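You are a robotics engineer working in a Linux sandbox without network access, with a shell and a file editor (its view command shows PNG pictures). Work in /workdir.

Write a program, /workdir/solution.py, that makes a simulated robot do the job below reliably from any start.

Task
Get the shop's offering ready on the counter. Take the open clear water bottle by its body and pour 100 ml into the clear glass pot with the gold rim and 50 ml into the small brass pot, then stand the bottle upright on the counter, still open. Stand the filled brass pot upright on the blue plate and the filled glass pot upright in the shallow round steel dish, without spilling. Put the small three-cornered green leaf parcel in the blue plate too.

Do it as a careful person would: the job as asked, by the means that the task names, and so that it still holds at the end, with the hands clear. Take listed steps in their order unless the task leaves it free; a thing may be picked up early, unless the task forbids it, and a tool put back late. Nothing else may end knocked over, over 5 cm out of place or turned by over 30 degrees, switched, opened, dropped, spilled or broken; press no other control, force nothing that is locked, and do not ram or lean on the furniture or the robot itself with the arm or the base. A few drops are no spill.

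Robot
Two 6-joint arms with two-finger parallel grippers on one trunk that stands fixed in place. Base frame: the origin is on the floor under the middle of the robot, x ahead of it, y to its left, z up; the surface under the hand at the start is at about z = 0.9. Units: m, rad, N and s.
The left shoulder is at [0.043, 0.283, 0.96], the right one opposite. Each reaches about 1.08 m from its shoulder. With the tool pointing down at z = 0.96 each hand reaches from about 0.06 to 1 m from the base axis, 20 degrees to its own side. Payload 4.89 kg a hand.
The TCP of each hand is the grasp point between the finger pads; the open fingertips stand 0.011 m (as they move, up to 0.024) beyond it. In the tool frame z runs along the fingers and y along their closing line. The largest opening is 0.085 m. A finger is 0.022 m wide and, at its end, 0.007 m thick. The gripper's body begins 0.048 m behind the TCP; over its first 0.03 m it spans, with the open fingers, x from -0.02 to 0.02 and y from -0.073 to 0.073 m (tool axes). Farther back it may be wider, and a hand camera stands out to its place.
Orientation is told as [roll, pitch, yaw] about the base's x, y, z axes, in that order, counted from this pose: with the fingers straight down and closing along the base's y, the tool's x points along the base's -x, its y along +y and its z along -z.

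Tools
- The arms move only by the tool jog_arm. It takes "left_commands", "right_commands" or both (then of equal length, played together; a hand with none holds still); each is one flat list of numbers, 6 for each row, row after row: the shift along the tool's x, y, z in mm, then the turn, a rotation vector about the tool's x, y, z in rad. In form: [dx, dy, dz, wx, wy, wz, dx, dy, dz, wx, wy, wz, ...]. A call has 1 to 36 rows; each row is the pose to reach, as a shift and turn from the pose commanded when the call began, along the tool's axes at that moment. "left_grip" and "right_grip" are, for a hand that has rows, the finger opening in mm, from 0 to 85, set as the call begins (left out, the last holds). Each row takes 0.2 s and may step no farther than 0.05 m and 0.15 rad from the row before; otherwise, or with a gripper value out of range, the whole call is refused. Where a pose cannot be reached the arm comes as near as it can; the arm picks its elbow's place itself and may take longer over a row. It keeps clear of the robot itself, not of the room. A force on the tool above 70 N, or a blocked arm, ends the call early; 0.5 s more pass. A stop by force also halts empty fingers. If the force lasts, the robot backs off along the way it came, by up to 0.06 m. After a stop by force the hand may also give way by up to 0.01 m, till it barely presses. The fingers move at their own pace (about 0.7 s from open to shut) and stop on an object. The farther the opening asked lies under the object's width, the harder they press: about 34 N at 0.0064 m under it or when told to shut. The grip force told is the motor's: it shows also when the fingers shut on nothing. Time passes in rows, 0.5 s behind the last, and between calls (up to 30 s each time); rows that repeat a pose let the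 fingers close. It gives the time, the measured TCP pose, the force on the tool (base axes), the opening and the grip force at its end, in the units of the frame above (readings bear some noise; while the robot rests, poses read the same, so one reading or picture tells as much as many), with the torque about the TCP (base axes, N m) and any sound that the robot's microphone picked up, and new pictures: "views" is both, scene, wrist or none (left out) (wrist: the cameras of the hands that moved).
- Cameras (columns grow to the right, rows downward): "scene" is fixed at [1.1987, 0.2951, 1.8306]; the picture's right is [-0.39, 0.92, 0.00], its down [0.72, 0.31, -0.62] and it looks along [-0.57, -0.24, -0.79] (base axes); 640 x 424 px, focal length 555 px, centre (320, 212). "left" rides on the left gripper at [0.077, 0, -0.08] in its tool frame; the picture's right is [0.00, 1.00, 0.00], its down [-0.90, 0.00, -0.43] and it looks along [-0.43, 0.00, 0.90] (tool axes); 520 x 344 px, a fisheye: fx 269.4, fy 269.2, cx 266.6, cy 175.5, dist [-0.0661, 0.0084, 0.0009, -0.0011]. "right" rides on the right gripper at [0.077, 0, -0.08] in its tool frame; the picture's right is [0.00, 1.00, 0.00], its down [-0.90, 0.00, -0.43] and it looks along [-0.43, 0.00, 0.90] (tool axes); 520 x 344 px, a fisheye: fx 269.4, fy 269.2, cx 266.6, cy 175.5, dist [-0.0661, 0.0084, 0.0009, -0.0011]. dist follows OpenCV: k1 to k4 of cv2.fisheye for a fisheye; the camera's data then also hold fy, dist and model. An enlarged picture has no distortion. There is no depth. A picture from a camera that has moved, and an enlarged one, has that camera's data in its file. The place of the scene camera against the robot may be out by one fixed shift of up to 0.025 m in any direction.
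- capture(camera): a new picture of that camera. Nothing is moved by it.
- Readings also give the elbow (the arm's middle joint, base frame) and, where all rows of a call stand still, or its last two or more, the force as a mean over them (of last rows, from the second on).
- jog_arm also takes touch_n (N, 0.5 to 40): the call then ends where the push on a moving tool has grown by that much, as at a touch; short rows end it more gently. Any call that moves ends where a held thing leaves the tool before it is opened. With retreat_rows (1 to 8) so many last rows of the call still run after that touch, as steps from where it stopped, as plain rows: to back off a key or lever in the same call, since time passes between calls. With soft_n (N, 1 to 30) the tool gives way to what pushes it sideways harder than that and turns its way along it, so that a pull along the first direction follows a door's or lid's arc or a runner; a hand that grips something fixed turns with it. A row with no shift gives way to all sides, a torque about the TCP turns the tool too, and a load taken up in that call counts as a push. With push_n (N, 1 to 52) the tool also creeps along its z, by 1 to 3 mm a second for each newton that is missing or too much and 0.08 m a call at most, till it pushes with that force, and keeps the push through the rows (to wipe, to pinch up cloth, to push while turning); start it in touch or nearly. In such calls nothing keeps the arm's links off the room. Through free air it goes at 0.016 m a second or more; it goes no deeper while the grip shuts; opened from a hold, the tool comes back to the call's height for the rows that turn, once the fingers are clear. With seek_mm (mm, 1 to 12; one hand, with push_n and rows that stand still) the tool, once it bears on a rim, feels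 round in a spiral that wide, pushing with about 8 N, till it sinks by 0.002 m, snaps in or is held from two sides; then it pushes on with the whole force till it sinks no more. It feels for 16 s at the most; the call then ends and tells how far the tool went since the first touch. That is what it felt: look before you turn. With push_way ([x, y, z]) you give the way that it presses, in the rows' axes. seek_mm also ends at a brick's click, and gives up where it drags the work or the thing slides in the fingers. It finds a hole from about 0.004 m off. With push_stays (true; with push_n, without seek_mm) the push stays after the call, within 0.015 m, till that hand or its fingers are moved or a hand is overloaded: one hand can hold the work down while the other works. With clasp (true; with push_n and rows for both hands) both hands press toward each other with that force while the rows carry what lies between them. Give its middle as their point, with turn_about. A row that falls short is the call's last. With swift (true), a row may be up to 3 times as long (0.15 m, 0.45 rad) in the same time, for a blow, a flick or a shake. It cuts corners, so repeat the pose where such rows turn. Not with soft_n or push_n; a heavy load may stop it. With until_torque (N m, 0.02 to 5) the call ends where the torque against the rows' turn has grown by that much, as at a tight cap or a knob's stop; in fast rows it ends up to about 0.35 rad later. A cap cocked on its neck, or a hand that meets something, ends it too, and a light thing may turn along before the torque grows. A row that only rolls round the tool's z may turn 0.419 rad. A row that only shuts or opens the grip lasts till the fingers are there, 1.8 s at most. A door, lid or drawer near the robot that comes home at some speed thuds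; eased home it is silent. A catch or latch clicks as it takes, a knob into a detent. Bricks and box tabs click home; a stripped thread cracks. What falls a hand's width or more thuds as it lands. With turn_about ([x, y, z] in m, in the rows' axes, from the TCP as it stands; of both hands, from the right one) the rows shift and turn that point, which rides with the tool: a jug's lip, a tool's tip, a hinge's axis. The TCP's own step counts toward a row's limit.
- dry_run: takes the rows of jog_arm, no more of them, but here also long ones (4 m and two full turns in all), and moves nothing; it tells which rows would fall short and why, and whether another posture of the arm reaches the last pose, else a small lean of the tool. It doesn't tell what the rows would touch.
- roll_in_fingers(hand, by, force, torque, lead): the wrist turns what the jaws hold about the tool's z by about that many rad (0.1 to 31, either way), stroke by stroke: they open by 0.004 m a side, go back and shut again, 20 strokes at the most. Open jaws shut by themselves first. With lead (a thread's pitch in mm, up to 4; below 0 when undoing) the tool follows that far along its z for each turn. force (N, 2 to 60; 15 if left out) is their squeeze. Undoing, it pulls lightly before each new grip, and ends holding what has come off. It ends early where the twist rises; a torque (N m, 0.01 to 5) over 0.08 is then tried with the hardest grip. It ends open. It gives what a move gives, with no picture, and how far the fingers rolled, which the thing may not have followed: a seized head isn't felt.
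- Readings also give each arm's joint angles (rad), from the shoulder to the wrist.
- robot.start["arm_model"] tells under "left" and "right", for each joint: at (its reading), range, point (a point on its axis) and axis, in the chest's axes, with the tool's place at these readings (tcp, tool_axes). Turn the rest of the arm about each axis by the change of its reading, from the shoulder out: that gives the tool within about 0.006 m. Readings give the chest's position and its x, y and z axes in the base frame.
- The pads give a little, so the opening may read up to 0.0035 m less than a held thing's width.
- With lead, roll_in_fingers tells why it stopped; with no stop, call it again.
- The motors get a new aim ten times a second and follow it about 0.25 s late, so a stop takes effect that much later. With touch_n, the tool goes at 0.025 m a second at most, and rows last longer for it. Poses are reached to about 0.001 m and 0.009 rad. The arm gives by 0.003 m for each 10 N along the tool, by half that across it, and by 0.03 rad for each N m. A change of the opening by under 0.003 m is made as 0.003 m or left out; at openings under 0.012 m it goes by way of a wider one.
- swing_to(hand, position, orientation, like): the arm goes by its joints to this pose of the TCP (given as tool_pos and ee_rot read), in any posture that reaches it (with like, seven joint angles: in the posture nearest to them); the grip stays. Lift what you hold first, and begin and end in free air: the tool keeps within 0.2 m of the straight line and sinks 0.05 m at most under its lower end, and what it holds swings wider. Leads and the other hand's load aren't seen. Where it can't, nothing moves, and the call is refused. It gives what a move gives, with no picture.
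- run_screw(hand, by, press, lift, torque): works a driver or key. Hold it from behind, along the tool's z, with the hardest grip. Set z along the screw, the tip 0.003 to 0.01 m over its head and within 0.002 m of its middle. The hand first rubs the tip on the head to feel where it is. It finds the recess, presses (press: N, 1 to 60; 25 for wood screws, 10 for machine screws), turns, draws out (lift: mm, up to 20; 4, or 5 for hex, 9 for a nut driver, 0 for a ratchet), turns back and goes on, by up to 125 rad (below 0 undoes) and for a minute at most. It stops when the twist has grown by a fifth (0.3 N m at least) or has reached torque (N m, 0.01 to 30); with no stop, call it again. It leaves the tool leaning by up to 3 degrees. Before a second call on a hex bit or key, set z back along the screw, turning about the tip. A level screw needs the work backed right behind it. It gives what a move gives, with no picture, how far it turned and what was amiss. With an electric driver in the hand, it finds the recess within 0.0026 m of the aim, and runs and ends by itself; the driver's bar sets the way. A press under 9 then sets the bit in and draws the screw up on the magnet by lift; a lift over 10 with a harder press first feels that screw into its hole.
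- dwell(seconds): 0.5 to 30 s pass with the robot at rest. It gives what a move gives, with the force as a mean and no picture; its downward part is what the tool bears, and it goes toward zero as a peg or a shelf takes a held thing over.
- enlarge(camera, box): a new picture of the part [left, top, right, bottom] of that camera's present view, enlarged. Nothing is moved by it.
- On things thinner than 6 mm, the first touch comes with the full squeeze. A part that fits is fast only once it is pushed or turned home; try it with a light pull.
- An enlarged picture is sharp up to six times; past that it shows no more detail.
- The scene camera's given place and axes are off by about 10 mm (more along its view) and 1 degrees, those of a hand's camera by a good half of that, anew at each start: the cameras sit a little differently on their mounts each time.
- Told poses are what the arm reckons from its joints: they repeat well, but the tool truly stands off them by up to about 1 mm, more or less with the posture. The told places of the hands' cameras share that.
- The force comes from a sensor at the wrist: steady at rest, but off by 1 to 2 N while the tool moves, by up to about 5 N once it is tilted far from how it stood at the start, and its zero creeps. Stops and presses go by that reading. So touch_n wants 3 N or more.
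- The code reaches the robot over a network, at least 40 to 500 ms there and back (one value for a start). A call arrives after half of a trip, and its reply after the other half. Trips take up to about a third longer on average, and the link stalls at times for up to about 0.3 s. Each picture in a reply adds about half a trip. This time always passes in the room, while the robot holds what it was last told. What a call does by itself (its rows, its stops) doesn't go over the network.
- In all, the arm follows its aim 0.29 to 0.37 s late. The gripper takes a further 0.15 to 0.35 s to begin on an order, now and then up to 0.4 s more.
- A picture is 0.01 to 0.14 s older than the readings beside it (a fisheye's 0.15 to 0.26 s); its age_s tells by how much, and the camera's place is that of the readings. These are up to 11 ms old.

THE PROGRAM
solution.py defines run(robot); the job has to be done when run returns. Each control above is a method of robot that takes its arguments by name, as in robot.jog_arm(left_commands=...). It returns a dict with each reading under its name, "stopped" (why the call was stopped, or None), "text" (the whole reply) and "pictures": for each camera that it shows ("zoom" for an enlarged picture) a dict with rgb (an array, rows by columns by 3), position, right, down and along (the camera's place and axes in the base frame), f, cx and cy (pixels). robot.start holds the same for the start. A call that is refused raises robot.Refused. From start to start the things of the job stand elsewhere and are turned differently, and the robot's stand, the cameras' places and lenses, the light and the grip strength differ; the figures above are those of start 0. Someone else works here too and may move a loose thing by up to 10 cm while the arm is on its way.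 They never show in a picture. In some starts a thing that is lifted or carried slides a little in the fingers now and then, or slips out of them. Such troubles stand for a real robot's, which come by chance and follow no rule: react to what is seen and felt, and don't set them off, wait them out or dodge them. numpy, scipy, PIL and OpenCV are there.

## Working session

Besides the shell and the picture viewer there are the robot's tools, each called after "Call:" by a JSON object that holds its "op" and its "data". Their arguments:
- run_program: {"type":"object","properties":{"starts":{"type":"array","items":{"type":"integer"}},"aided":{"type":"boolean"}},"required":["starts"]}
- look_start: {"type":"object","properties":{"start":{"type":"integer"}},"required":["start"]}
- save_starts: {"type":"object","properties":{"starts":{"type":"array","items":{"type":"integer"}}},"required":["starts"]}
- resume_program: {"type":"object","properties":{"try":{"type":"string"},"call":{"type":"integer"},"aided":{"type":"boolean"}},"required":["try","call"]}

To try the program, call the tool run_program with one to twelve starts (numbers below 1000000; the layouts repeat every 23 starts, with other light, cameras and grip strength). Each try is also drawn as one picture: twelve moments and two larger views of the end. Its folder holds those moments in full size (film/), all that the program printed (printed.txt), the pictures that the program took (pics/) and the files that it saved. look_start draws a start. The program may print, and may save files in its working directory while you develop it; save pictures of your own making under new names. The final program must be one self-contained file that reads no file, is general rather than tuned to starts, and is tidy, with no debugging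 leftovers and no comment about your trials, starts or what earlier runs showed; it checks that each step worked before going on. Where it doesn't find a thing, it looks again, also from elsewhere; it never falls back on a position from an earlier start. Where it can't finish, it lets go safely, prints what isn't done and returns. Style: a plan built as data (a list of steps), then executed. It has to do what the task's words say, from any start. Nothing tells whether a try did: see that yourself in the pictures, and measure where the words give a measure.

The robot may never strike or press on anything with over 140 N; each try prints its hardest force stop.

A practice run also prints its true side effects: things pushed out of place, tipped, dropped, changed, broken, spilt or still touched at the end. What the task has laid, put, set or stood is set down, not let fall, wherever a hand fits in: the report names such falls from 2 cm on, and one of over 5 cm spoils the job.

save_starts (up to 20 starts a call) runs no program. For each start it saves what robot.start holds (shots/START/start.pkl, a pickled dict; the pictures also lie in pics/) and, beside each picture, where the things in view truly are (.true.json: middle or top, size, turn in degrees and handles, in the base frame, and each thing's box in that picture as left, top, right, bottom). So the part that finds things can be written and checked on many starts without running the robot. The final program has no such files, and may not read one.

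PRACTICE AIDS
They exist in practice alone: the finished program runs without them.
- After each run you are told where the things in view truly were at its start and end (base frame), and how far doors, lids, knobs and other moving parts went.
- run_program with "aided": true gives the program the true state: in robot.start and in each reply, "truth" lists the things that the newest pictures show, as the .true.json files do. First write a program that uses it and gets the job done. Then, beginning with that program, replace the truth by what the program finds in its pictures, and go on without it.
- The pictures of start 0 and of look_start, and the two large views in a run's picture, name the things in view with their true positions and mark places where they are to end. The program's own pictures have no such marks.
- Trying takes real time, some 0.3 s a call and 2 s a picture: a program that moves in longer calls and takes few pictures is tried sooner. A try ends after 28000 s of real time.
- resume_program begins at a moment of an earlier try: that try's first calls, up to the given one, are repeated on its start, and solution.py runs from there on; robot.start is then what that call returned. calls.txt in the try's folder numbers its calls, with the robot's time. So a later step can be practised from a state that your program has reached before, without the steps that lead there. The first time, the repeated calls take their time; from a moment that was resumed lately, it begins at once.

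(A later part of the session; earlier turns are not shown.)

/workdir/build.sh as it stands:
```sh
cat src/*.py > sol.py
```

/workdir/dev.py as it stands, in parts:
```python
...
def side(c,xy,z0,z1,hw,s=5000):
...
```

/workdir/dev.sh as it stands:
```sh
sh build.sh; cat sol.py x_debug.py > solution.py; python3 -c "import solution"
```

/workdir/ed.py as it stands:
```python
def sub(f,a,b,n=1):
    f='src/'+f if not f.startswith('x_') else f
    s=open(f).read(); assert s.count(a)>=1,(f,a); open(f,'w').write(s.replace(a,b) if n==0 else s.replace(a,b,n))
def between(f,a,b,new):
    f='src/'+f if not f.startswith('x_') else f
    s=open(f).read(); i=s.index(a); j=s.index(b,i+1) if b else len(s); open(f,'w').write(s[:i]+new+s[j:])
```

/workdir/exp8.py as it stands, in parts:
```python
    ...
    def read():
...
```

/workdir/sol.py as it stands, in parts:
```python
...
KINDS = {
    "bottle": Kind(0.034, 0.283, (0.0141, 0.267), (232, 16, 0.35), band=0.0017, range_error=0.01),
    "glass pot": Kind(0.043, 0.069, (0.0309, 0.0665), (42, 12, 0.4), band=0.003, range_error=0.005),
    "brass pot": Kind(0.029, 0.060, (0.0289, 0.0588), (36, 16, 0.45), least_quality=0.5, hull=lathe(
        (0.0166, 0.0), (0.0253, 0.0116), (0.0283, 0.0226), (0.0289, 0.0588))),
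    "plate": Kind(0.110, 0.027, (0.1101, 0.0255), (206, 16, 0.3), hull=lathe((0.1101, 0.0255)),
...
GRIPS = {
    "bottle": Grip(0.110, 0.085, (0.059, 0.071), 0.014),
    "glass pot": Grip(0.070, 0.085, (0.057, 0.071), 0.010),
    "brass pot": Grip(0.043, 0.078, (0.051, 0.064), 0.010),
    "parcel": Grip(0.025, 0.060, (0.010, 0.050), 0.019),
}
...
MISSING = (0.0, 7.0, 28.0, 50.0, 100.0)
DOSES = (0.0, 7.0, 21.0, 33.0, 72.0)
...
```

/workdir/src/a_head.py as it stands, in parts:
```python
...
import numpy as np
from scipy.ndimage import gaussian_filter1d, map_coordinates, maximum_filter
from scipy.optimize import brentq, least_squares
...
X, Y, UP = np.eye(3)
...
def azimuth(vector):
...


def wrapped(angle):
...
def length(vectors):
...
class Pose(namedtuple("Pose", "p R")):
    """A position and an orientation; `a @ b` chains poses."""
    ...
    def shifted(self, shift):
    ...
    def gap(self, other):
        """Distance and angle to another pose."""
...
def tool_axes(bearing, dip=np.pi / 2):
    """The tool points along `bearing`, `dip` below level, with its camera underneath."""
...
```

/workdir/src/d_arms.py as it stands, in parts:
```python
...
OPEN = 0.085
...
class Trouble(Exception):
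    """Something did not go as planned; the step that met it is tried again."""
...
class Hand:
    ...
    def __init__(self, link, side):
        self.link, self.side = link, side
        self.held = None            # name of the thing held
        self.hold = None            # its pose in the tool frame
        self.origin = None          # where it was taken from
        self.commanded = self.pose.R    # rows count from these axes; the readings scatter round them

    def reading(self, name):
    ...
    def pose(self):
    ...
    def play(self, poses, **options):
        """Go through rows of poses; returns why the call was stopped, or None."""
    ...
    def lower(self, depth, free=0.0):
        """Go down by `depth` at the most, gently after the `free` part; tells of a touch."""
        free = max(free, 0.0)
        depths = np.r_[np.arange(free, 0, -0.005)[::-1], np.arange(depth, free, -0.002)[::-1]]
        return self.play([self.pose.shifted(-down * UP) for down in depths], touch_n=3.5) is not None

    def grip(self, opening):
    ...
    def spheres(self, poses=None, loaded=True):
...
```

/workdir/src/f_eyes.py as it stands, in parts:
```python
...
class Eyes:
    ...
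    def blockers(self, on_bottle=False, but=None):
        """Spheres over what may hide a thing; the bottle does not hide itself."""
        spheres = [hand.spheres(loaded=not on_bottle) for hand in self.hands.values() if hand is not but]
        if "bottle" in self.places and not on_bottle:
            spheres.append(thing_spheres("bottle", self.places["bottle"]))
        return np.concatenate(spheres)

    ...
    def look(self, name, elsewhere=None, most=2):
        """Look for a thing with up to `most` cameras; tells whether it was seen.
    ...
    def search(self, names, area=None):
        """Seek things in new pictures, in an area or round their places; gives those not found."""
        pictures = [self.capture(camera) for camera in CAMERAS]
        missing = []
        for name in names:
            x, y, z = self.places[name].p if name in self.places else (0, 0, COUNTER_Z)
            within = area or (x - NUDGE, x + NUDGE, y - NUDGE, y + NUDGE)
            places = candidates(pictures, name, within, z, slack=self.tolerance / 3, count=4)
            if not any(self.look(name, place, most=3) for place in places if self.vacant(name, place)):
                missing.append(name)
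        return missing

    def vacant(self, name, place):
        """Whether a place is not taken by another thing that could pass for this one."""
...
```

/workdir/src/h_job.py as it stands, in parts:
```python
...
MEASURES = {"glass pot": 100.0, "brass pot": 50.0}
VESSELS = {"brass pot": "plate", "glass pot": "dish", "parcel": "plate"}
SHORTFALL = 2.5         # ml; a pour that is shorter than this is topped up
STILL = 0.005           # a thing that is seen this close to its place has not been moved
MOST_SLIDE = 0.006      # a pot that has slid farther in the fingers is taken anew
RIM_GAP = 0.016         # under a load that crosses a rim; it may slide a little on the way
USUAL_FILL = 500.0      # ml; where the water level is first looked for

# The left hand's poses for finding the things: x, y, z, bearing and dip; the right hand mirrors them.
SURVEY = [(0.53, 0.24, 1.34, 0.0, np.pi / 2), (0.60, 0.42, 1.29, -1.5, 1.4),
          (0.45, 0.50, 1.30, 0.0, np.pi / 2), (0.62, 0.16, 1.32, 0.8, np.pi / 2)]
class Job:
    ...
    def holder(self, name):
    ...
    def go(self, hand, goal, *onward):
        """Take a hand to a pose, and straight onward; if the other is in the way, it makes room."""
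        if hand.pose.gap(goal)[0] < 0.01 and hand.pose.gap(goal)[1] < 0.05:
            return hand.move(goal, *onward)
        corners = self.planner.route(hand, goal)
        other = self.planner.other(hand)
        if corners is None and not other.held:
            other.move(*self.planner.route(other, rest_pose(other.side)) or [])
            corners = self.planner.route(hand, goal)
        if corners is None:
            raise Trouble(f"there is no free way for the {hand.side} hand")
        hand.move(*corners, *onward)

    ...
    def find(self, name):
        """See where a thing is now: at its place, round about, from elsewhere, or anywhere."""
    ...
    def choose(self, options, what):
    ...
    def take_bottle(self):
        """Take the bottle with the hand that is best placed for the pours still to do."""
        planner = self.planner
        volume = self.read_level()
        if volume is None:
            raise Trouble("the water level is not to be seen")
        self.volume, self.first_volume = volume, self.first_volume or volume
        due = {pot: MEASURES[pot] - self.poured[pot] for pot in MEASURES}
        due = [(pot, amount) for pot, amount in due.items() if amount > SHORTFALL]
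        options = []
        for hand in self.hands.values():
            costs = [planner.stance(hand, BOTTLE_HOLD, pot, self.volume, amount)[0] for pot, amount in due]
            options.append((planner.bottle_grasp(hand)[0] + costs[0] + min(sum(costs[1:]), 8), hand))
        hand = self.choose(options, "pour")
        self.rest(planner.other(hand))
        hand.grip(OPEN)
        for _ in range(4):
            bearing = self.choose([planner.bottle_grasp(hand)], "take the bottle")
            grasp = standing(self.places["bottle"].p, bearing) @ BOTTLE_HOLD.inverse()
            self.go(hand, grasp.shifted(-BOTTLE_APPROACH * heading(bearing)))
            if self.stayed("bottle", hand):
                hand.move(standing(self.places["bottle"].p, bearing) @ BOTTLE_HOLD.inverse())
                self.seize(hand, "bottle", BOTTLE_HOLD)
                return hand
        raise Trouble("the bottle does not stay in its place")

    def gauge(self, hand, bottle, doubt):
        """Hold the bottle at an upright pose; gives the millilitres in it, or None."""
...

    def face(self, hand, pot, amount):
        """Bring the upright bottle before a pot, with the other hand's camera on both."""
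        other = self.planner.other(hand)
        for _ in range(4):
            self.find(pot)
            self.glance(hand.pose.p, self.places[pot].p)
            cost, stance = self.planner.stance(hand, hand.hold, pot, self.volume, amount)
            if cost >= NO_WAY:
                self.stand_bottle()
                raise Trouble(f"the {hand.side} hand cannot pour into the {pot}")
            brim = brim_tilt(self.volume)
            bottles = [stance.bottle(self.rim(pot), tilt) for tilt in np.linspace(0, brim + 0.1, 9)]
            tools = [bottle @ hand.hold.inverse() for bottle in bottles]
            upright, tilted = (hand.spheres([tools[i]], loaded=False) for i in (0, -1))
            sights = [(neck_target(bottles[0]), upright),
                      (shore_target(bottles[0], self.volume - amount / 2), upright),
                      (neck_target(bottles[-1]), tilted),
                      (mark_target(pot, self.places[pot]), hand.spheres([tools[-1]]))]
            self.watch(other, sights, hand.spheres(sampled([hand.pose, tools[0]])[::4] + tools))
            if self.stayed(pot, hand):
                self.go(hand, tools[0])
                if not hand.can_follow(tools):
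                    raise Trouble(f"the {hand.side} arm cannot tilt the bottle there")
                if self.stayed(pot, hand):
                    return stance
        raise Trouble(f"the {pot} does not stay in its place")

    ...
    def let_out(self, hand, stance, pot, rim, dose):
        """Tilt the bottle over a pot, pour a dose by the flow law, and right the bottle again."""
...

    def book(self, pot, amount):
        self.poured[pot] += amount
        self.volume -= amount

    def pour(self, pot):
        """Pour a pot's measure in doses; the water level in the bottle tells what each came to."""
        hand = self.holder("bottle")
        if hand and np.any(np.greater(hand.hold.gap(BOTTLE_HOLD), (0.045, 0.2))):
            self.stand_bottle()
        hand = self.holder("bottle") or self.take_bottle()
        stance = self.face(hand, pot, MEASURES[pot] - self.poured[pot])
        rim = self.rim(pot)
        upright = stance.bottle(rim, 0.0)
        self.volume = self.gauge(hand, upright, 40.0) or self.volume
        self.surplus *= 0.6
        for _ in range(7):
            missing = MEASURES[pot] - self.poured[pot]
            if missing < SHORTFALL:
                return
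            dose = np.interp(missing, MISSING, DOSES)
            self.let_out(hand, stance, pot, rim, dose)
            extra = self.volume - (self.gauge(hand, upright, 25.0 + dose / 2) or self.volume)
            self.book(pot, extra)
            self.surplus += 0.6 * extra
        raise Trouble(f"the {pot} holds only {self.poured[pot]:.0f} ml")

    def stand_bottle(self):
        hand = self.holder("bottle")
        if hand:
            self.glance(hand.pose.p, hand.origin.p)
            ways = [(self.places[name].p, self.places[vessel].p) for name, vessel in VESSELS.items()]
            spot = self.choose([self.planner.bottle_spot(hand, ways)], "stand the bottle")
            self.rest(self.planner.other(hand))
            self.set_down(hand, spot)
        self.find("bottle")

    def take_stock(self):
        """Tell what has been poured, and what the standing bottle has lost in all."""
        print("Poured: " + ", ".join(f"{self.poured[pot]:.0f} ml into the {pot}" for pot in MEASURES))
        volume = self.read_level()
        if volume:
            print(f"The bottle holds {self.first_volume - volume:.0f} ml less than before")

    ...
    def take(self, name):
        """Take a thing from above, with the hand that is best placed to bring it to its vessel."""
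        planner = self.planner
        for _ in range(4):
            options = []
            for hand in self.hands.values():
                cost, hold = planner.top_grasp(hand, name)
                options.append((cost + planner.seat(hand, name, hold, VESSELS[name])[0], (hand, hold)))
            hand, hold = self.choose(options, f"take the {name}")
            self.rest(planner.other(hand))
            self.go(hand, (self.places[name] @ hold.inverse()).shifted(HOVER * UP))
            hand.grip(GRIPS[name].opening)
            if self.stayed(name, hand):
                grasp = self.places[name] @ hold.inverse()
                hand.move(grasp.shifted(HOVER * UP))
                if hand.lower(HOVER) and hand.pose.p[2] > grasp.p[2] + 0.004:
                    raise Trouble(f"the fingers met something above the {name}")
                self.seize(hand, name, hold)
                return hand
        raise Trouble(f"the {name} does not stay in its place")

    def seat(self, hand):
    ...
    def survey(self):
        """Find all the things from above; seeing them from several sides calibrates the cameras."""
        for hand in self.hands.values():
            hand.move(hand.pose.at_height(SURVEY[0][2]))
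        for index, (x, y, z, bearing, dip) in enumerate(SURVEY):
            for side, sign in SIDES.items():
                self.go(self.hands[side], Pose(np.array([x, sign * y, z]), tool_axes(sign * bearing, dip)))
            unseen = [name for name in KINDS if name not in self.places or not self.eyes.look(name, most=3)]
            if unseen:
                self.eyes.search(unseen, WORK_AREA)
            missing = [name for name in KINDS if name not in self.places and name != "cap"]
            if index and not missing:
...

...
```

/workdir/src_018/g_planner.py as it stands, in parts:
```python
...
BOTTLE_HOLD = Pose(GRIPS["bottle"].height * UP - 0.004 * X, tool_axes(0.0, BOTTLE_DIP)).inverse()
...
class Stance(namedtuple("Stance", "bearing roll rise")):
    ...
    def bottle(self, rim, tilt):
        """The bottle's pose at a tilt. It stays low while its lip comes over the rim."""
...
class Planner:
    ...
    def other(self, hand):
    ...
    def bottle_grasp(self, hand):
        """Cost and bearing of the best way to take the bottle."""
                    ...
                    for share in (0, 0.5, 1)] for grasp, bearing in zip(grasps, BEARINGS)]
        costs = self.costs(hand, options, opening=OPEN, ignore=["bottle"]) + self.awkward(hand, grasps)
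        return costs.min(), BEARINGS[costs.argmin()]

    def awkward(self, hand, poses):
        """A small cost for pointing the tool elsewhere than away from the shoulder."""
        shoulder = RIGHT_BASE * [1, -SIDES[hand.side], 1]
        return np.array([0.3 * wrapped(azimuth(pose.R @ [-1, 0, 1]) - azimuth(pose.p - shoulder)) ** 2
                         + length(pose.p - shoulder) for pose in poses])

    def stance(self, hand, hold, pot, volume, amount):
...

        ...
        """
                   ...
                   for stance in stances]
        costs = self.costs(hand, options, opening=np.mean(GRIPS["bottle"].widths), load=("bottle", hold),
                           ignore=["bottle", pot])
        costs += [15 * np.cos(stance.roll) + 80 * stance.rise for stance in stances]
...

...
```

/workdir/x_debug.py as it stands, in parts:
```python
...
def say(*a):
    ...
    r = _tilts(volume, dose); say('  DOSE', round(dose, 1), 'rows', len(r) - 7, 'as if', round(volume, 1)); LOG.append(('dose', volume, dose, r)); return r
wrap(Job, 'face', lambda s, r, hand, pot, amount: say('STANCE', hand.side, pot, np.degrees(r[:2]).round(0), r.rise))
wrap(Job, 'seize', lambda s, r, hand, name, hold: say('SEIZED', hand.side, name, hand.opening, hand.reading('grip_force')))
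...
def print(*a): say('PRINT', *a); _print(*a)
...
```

```bash
cd /workdir && cat > /tmp/e3.py <<'E'
import sys; sys.path.insert(0,'/workdir')
from ed import *
sub('a_head.py','gaussian_filter1d, map_coordinates, maximum_filter','gaussian_filter1d, maximum_filter')
sub('d_arms.py','''        self.commanded = self.pose.R    # rows count from these axes; the readings scatter round them
''','''        # Rows count from the axes that were last commanded; the readings scatter round these.
        self.commanded = self.pose.R
''')
sub('d_arms.py','''        return self.play([self.pose.shifted(-down * UP) for down in depths], touch_n=3.5) is not None
''','''        poses = [self.pose.shifted(-down * UP) for down in depths]
        return self.play(poses, touch_n=3.5) is not None
''')
sub('f_eyes.py','''        spheres = [hand.spheres(loaded=not on_bottle) for hand in self.hands.values() if hand is not but]
''','''        spheres = [hand.spheres(loaded=not on_bottle)
                   for hand in self.hands.values() if hand is not but]
''')
sub('f_eyes.py','''            if not any(self.look(name, place, most=3) for place in places if self.vacant(name, place)):
''','''            places = [place for place in places if self.vacant(name, place)]
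            if not any(self.look(name, place, most=3) for place in places):
''')
sub('g_planner.py','''        costs = self.costs(hand, options, opening=OPEN, ignore=["bottle"]) + self.awkward(hand, grasps)
''','''        costs = self.costs(hand, options, opening=OPEN, ignore=["bottle"])
        costs += self.awkward(hand, grasps)
''')
sub('g_planner.py','''        return np.array([0.3 * wrapped(azimuth(pose.R @ [-1, 0, 1]) - azimuth(pose.p - shoulder)) ** 2
                         + length(pose.p - shoulder) for pose in poses])
''','''        angles = [azimuth(pose.R @ [-1, 0, 1]) - azimuth(pose.p - shoulder) for pose in poses]
        return 0.3 * wrapped(np.array(angles)) ** 2 + length([pose.p - shoulder for pose in poses])
''')
sub('g_planner.py','''opening=np.mean(GRIPS["bottle"].widths), load=("bottle", hold),
                           ignore=["bottle", pot])''','''opening=np.mean(GRIPS["bottle"].widths),
                           load=("bottle", hold), ignore=["bottle", pot])''')
sub('h_job.py',"# The left hand's poses for finding the things: x, y, z, bearing and dip; the right hand mirrors them.","# The left hand's poses for finding the things (x, y, z, bearing, dip); the right one mirrors them.")
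between('h_job.py','        due = {pot: MEASURES','        hand = self.choose(options, "pour")','''        due = [pot for pot in MEASURES if self.missing(pot)]
        options = []
        for hand in self.hands.values():
            costs = [planner.stance(hand, BOTTLE_HOLD, pot, volume, self.missing(pot))[0]
                     for pot in due]
            cost = planner.bottle_grasp(hand)[0] + costs[0] + min(sum(costs[1:]), 8)
            options.append((cost, hand))
''')
between('h_job.py','    def book(self','    def stand_bottle','''    def book(self, pot, amount):
        self.poured[pot] += amount
        self.volume -= amount

    def missing(self, pot):
        """Millilitres still to be poured into a pot."""
        rest = MEASURES[pot] - self.poured[pot]
        return rest if rest > SHORTFALL else 0.0

    def pour(self, pot):
        """Pour a pot's measure in doses; the water level in the bottle tells what each came to."""
        if not self.missing(pot):
            return
        hand = self.holder("bottle")
        if hand and np.any(np.greater(hand.hold.gap(BOTTLE_HOLD), MOST_BOTTLE_SLIDE)):
            self.stand_bottle()
        hand = self.holder("bottle") or self.take_bottle()
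        stance = self.face(hand, pot)
        rim = self.rim(pot)
        upright = stance.bottle(rim, 0.0)
        self.volume = self.gauge(hand, upright, 40.0) or self.volume
        self.surplus *= SURPLUS_TRUST
        for _ in range(7):
            dose = np.interp(self.missing(pot), MISSING, DOSES)
            self.let_out(hand, stance, pot, rim, dose)
            extra = self.volume - (self.gauge(hand, upright, 25.0 + dose / 2) or self.volume)
            self.book(pot, extra)
            self.surplus += SURPLUS_TRUST * extra
            if not self.missing(pot):
                return
        raise Trouble(f"the {pot} holds only {self.poured[pot]:.0f} ml")

''')
sub('h_job.py','def face(self, hand, pot, amount):','def face(self, hand, pot):')
sub('h_job.py','''        other = self.planner.other(hand)
        for _ in range(4):
            self.find(pot)''','''        other, amount = self.planner.other(hand), self.missing(pot)
        for _ in range(4):
            self.find(pot)''')
between('h_job.py','SHORTFALL = 2.5','\n# The left hand','''SHORTFALL = 2.5         # ml; a pour that is shorter than this is topped up
SURPLUS_TRUST = 0.6     # the share of a dose's error that is expected of the next one too
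USUAL_FILL = 500.0      # ml; where the water level is first looked for
STILL = 0.005           # a thing that is seen this close to its place has not been moved
RIM_GAP = 0.016         # under a load that crosses a rim; it may slide a little on the way
MOST_SLIDE = 0.006      # a pot that has slid farther in the fingers is taken anew
MOST_BOTTLE_SLIDE = (0.045, 0.2)    # the same for the bottle, in m and rad
''')
sub('h_job.py','''            ways = [(self.places[name].p, self.places[vessel].p) for name, vessel in VESSELS.items()]
''','''            ways = [(self.places[name].p, self.places[VESSELS[name]].p) for name in VESSELS]
''')
sub('h_job.py','''        print("Poured: " + ", ".join(f"{self.poured[pot]:.0f} ml into the {pot}" for pot in MEASURES))
''','''        for pot, amount in self.poured.items():
            print(f"Poured {amount:.0f} ml into the {pot}")
''')
sub('h_job.py','''                options.append((cost + planner.seat(hand, name, hold, VESSELS[name])[0], (hand, hold)))
''','''                cost += planner.seat(hand, name, hold, VESSELS[name])[0]
                options.append((cost, (hand, hold)))
''')
sub('h_job.py','''                self.go(self.hands[side], Pose(np.array([x, sign * y, z]), tool_axes(sign * bearing, dip)))
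            unseen = [name for name in KINDS if name not in self.places or not self.eyes.look(name, most=3)]
''','''                pose = Pose(np.array([x, sign * y, z]), tool_axes(sign * bearing, dip))
                self.go(self.hands[side], pose)
            unseen = [name for name in KINDS
                      if name not in self.places or not self.eyes.look(name, most=3)]
''')
sub('x_debug.py',"lambda s, r, hand, pot, amount: say('STANCE'","lambda s, r, hand, pot: say('STANCE'")
E
python3 /tmp/e3.py; sh dev.sh; awk 'length>100{print FILENAME": "FNR": "length}' src/*.py; cat t22.py | head -50; python3 t22.py 0 22 2>&1 | tail -30
```

```text
# kinematic dry run of the whole plan with perfect eyes: python3 t22.py first last [shake]
import sys,json,glob,pickle,time
import sol
from sol import *
N={'water bottle':'bottle','glass pot':'glass pot','brass pot':'brass pot','blue plate':'plate','parts dish':'dish','leaf parcel':'parcel'}
class Fake:
    class Refused(Exception): pass
    def __init__(s,st): s.start=st; s.t=0; s.job=None; s.j5=[]; s.lift={}
    def dry_run(s,**k): return {'text':'every row is in reach'}
    def dwell(s,seconds): return {'left_mean force':[0,0,0],'right_mean force':[0,0,0]}
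    def jog_arm(s,**k):
        side='left' if 'left_commands' in k else 'right'; h=s.job.hands[side]; rows=np.reshape(k[side+'_commands'],(-1,6))
        st=np.diff(np.r_[np.zeros((1,6)),rows],axis=0); assert len(rows)<=36 and length(st[:,:3]).max()<50 and length(st[:,3:]).max()<.15,st
        ps=[h.pose@Pose(r[:3]/1e3,turn(r[3:])) for r in rows]; p=ps[-1]; o={'stopped':None}
        j=arm_model(side,[h.pose]+ps)[0]; s.j5.append(np.abs(np.diff(j,axis=0)).max()/.2)
        if 'touch_n' in k and h.held: p=h.pose.shifted(((.904 if h.load.p[2]>.93 else .9)-h.load.p[2])*UP); o['stopped']='touch'
        if h.held and h.tilt<.3: s.lift[h.held]=max(s.lift.get(h.held,0),round((h.load.p[2]-.9)*1e3))
        s.t+=.2*len(rows)+.5; o.update({'time':s.t,side+'_tool_pos':list(p.p),side+'_ee_rot':list(Rotation.from_matrix(p.R@TOOL_DOWN.T).as_euler('xyz'))})
        if side+'_grip' in k:
            w=k[side+'_grip']/1e3
            if w==0: w=np.mean(GRIPS[min(GRIPS,key=lambda n:length((s.job.places[n].p-p.p)[:2]))].widths)
            o[side+'_grip_width']=w
        return o
def layout(k,shake):
    t=json.load(open(glob.glob(f'shots/{k%23}/pics/*scene.true.json')[0])); t=t['things'] if isinstance(t,dict) else t; P={}
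    for x in t:
        if x['name'] in N: P[N[x['name']]]=standing(x['centre'][:2]+[.9],np.radians(x['yaw']) if 'parcel' in x['name'] else 0)
        if x['name']=='counter top': P['cap']=standing([x['top'][0]-.053,x['top'][1]-.1,.9])
    rng=np.random.default_rng(k); moved=''
    while shake:
        n=rng.choice(list(N.values())); q=P[n].shifted(rng.uniform(.03,.1)*heading(rng.uniform(0,7)))
        if all(length(q.p-P[m].p)>KINDS[n].radius+KINDS[m].radius+.01 for m in P if m!=n) and .5<q.p[0]<.79: P[n]=q; moved=n; break
    return P,moved
def trial(k,shake):
    st=pickle.load(open(f'shots/{k%23}/start.pkl','rb')); r=Fake(st); job=r.job=Job(r); e=job.eyes; P,moved=layout(k,shake); job.places.update(P); job.planner.mark_counter(); notes=[]
    V=[np.random.default_rng(k).uniform(400,620)]
    e.look=lambda *a,**k:True; e.confirm=lambda n:True; e.search=lambda *a:[]; e.check_hold=lambda h:0; e.volume=lambda *a:V[0]
    def meter_out(hand,stance,rim,meter,wanted):
        job.tilt(hand,stance,rim,brim_tilt(V[0]-wanted-50)); meter.poured+=wanted; meter.volume-=wanted; V[0]-=wanted
        notes.append(f'{hand.side[0]}{np.degrees(wrapped(stance.bearing)):.0f},{np.degrees(stance.roll):.0f},{stance.rise*1e3:.0f}')
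    job.meter_out=meter_out; sol.print=lambda *a:str(a[0])[:4] in ('Pour','The ') or notes.append('!'+str(a[0])); t0=time.process_time()
    for side,h in job.hands.items(): h.move(rest_pose(side))
    ok=all(carry_out(job,step) for step in PLAN[1:])
    return f'{k:3} {moved:9} {"ok" if ok else "FAIL"} t{r.t:4.0f} cpu{time.process_time()-t0:3.0f} jrate {max(r.j5):.1f} lift {list(r.lift.values())} '+' '.join(notes)[:330]
if __name__=='__main__':
    from multiprocessing import Pool
    for l in Pool().starmap(trial,[(k,len(sys.argv)>3) for k in range(int(sys.argv[1]),int(sys.argv[2]))],1): print(l)
    step.action(job, *step.arguments)
    ~~~~~~~~~~~^^^^^^^^^^^^^^^^^^^^^^
  File "/workdir/sol.py", line 1573, in pour
    self.let_out(hand, stance, pot, rim, dose)
    ~~~~~~~~~~~~^^^^^^^^^^^^^^^^^^^^^^^^^^^^^^
  File "/workdir/sol.py", line 1544, in let_out
    for tilt in dose_tilts(volume, dose)])
                ~~~~~~~~~~^^^^^^^^^^^^^^
  File "/workdir/sol.py", line 731, in dose_tilts
    tilts = [brim_tilt(volume - out, head) for out in np.linspace(0, dose, count + 1)]
             ~~~~~~~~~^^^^^^^^^^^^^^^^^^^^
  File "/workdir/sol.py", line 724, in brim_tilt
    return brentq(lambda tilt: tilted_volume(tilt, head) - volume, 0.5, 2.2)
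    r = _zeros._brentq(f, a, b, xtol, rtol, maxiter, args, full_output, disp)
ValueError: f(a) and f(b) must have different signs
"""

The above exception was the direct cause of the following exception:

Traceback (most recent call last):
  File "/workdir/t22.py", line 47, in <module>
    for l in Pool().starmap(trial,[(k,len(sys.argv)>3) for k in range(int(sys.argv[1]),int(sys.argv[2]))],1): print(l)
             ~~~~~~~~~~~~~~^^^^^^^^^^^^^^^^^^^^^^^^^^^^^^^^^^^^^^^^^^^^^^^^^^^^^^^^^^^^^^^^^^^^^^^^^^^^^^^^^
ValueError: f(a) and f(b) must have different signs
```

```bash
cd /workdir && cat > /tmp/e4.py <<'E'
import sys; sys.path.insert(0,'/workdir')
from ed import *
sub('h_job.py','self.surplus += SURPLUS_TRUST * extra','self.surplus = np.clip(self.surplus + SURPLUS_TRUST * extra, -50.0, 50.0)')
s=open('t22.py').read()
i=s.index('    def meter_out'); j=s.index('sol.print=')
s=s[:i]+'''    let=job.let_out
    def let_out(hand,stance,pot,rim,dose):
        let(hand,stance,pot,rim,dose); V[0]-=dose
        if dose>30: notes.append(f'{hand.side[0]}{np.degrees(wrapped(stance.bearing)):.0f},{np.degrees(stance.roll):.0f},{stance.rise*1e3:.0f}')
    job.let_out=let_out; '''+s[j:]
s=s.replace("ps=[h.pose@Pose(","ps=[h.pose@Pose(")
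open('t22.py','w').write(s)
E
python3 /tmp/e4.py; sh dev.sh; python3 t22.py 0 23 2>&1 | tail -30; python3 t22.py 23 92 s 2>&1 | grep -E "FAIL|!|Error"
```

```text
  0           ok t 234 cpu  3 jrate 1.3 lift [14, 14, 14, 23] r-15,90,0 r15,90,0
  1           ok t 241 cpu  5 jrate 1.4 lift [44, 14, 14, 23] r0,90,0 r30,90,0
  2           ok t 238 cpu  3 jrate 1.7 lift [14, 14, 14, 23] r-15,90,0 r15,90,0
  3           ok t 238 cpu  6 jrate 1.4 lift [14, 14, 14, 23] r-15,90,0 r30,90,0
  4           ok t 232 cpu  3 jrate 1.5 lift [14, 14, 14, 23] r-15,90,0 r30,90,0
  5           ok t 231 cpu  4 jrate 1.5 lift [44, 14, 14, 23] l-15,-90,0 l-15,-90,0
  6           ok t 233 cpu  4 jrate 1.5 lift [14, 14, 14, 23] r-15,90,0 r45,90,0
  7           ok t 230 cpu  5 jrate 1.3 lift [14, 14, 14, 23] l-45,-90,0 l0,-90,0
  8           ok t 230 cpu  3 jrate 1.5 lift [14, 14, 14, 23] r0,90,0 r45,90,0
  9           ok t 244 cpu  5 jrate 1.2 lift [44, 14, 14, 23] r15,90,0 r15,90,0
 10           ok t 239 cpu  5 jrate 1.4 lift [14, 14, 14, 23] r0,90,0 r15,90,0
 11           ok t 233 cpu  4 jrate 1.5 lift [14, 14, 14, 23] r-15,90,0 r30,90,0
 12           ok t 236 cpu  5 jrate 1.3 lift [14, 14, 14, 23] l-45,-90,0 l-15,-90,0
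 13           ok t 234 cpu  4 jrate 1.5 lift [14, 14, 14, 23] r0,90,0 r30,90,0
 14           ok t 231 cpu  4 jrate 1.5 lift [14, 14, 14, 23] r-15,90,0 r30,90,0
 15           ok t 239 cpu  5 jrate 1.3 lift [44, 14, 14, 23] l-45,-90,0 l0,-90,0
 16           ok t 233 cpu  4 jrate 1.6 lift [14, 14, 14, 23] r-15,90,0 r30,90,0
 17           ok t 235 cpu  4 jrate 1.4 lift [14, 14, 14, 23] r0,90,0 r30,90,0
 18           ok t 235 cpu  4 jrate 1.2 lift [14, 14, 14, 23] l-30,-82,0 l-30,-90,0
 19           ok t 237 cpu  4 jrate 1.5 lift [14, 14, 14, 23] l-15,-90,0 l-15,-90,0
 20           ok t 229 cpu  4 jrate 1.3 lift [14, 14, 14, 23] l-15,-90,0 l0,-90,18
 21           ok t 229 cpu  4 jrate 1.2 lift [14, 14, 14, 23] r15,90,0 r15,90,0
 22           ok t 232 cpu  4 jrate 1.4 lift [14, 14, 14, 23] r0,90,0 r15,90,0
```

```bash
cd /workdir && ls runs | tail -6 && sh dev.sh && grep -n "np.clip(self.surplus" sol.py && awk 'length>100{print FILENAME": "FNR": "length}' sol.py; rm -rf src_020 && cp -r src src_020
```

```text
018_start1019
018_start1020
019_start1021
019_start1022
019_start1023
019_start1024
1576:            self.surplus = np.clip(self.surplus + SURPLUS_TRUST * extra, -50.0, 50.0)
```

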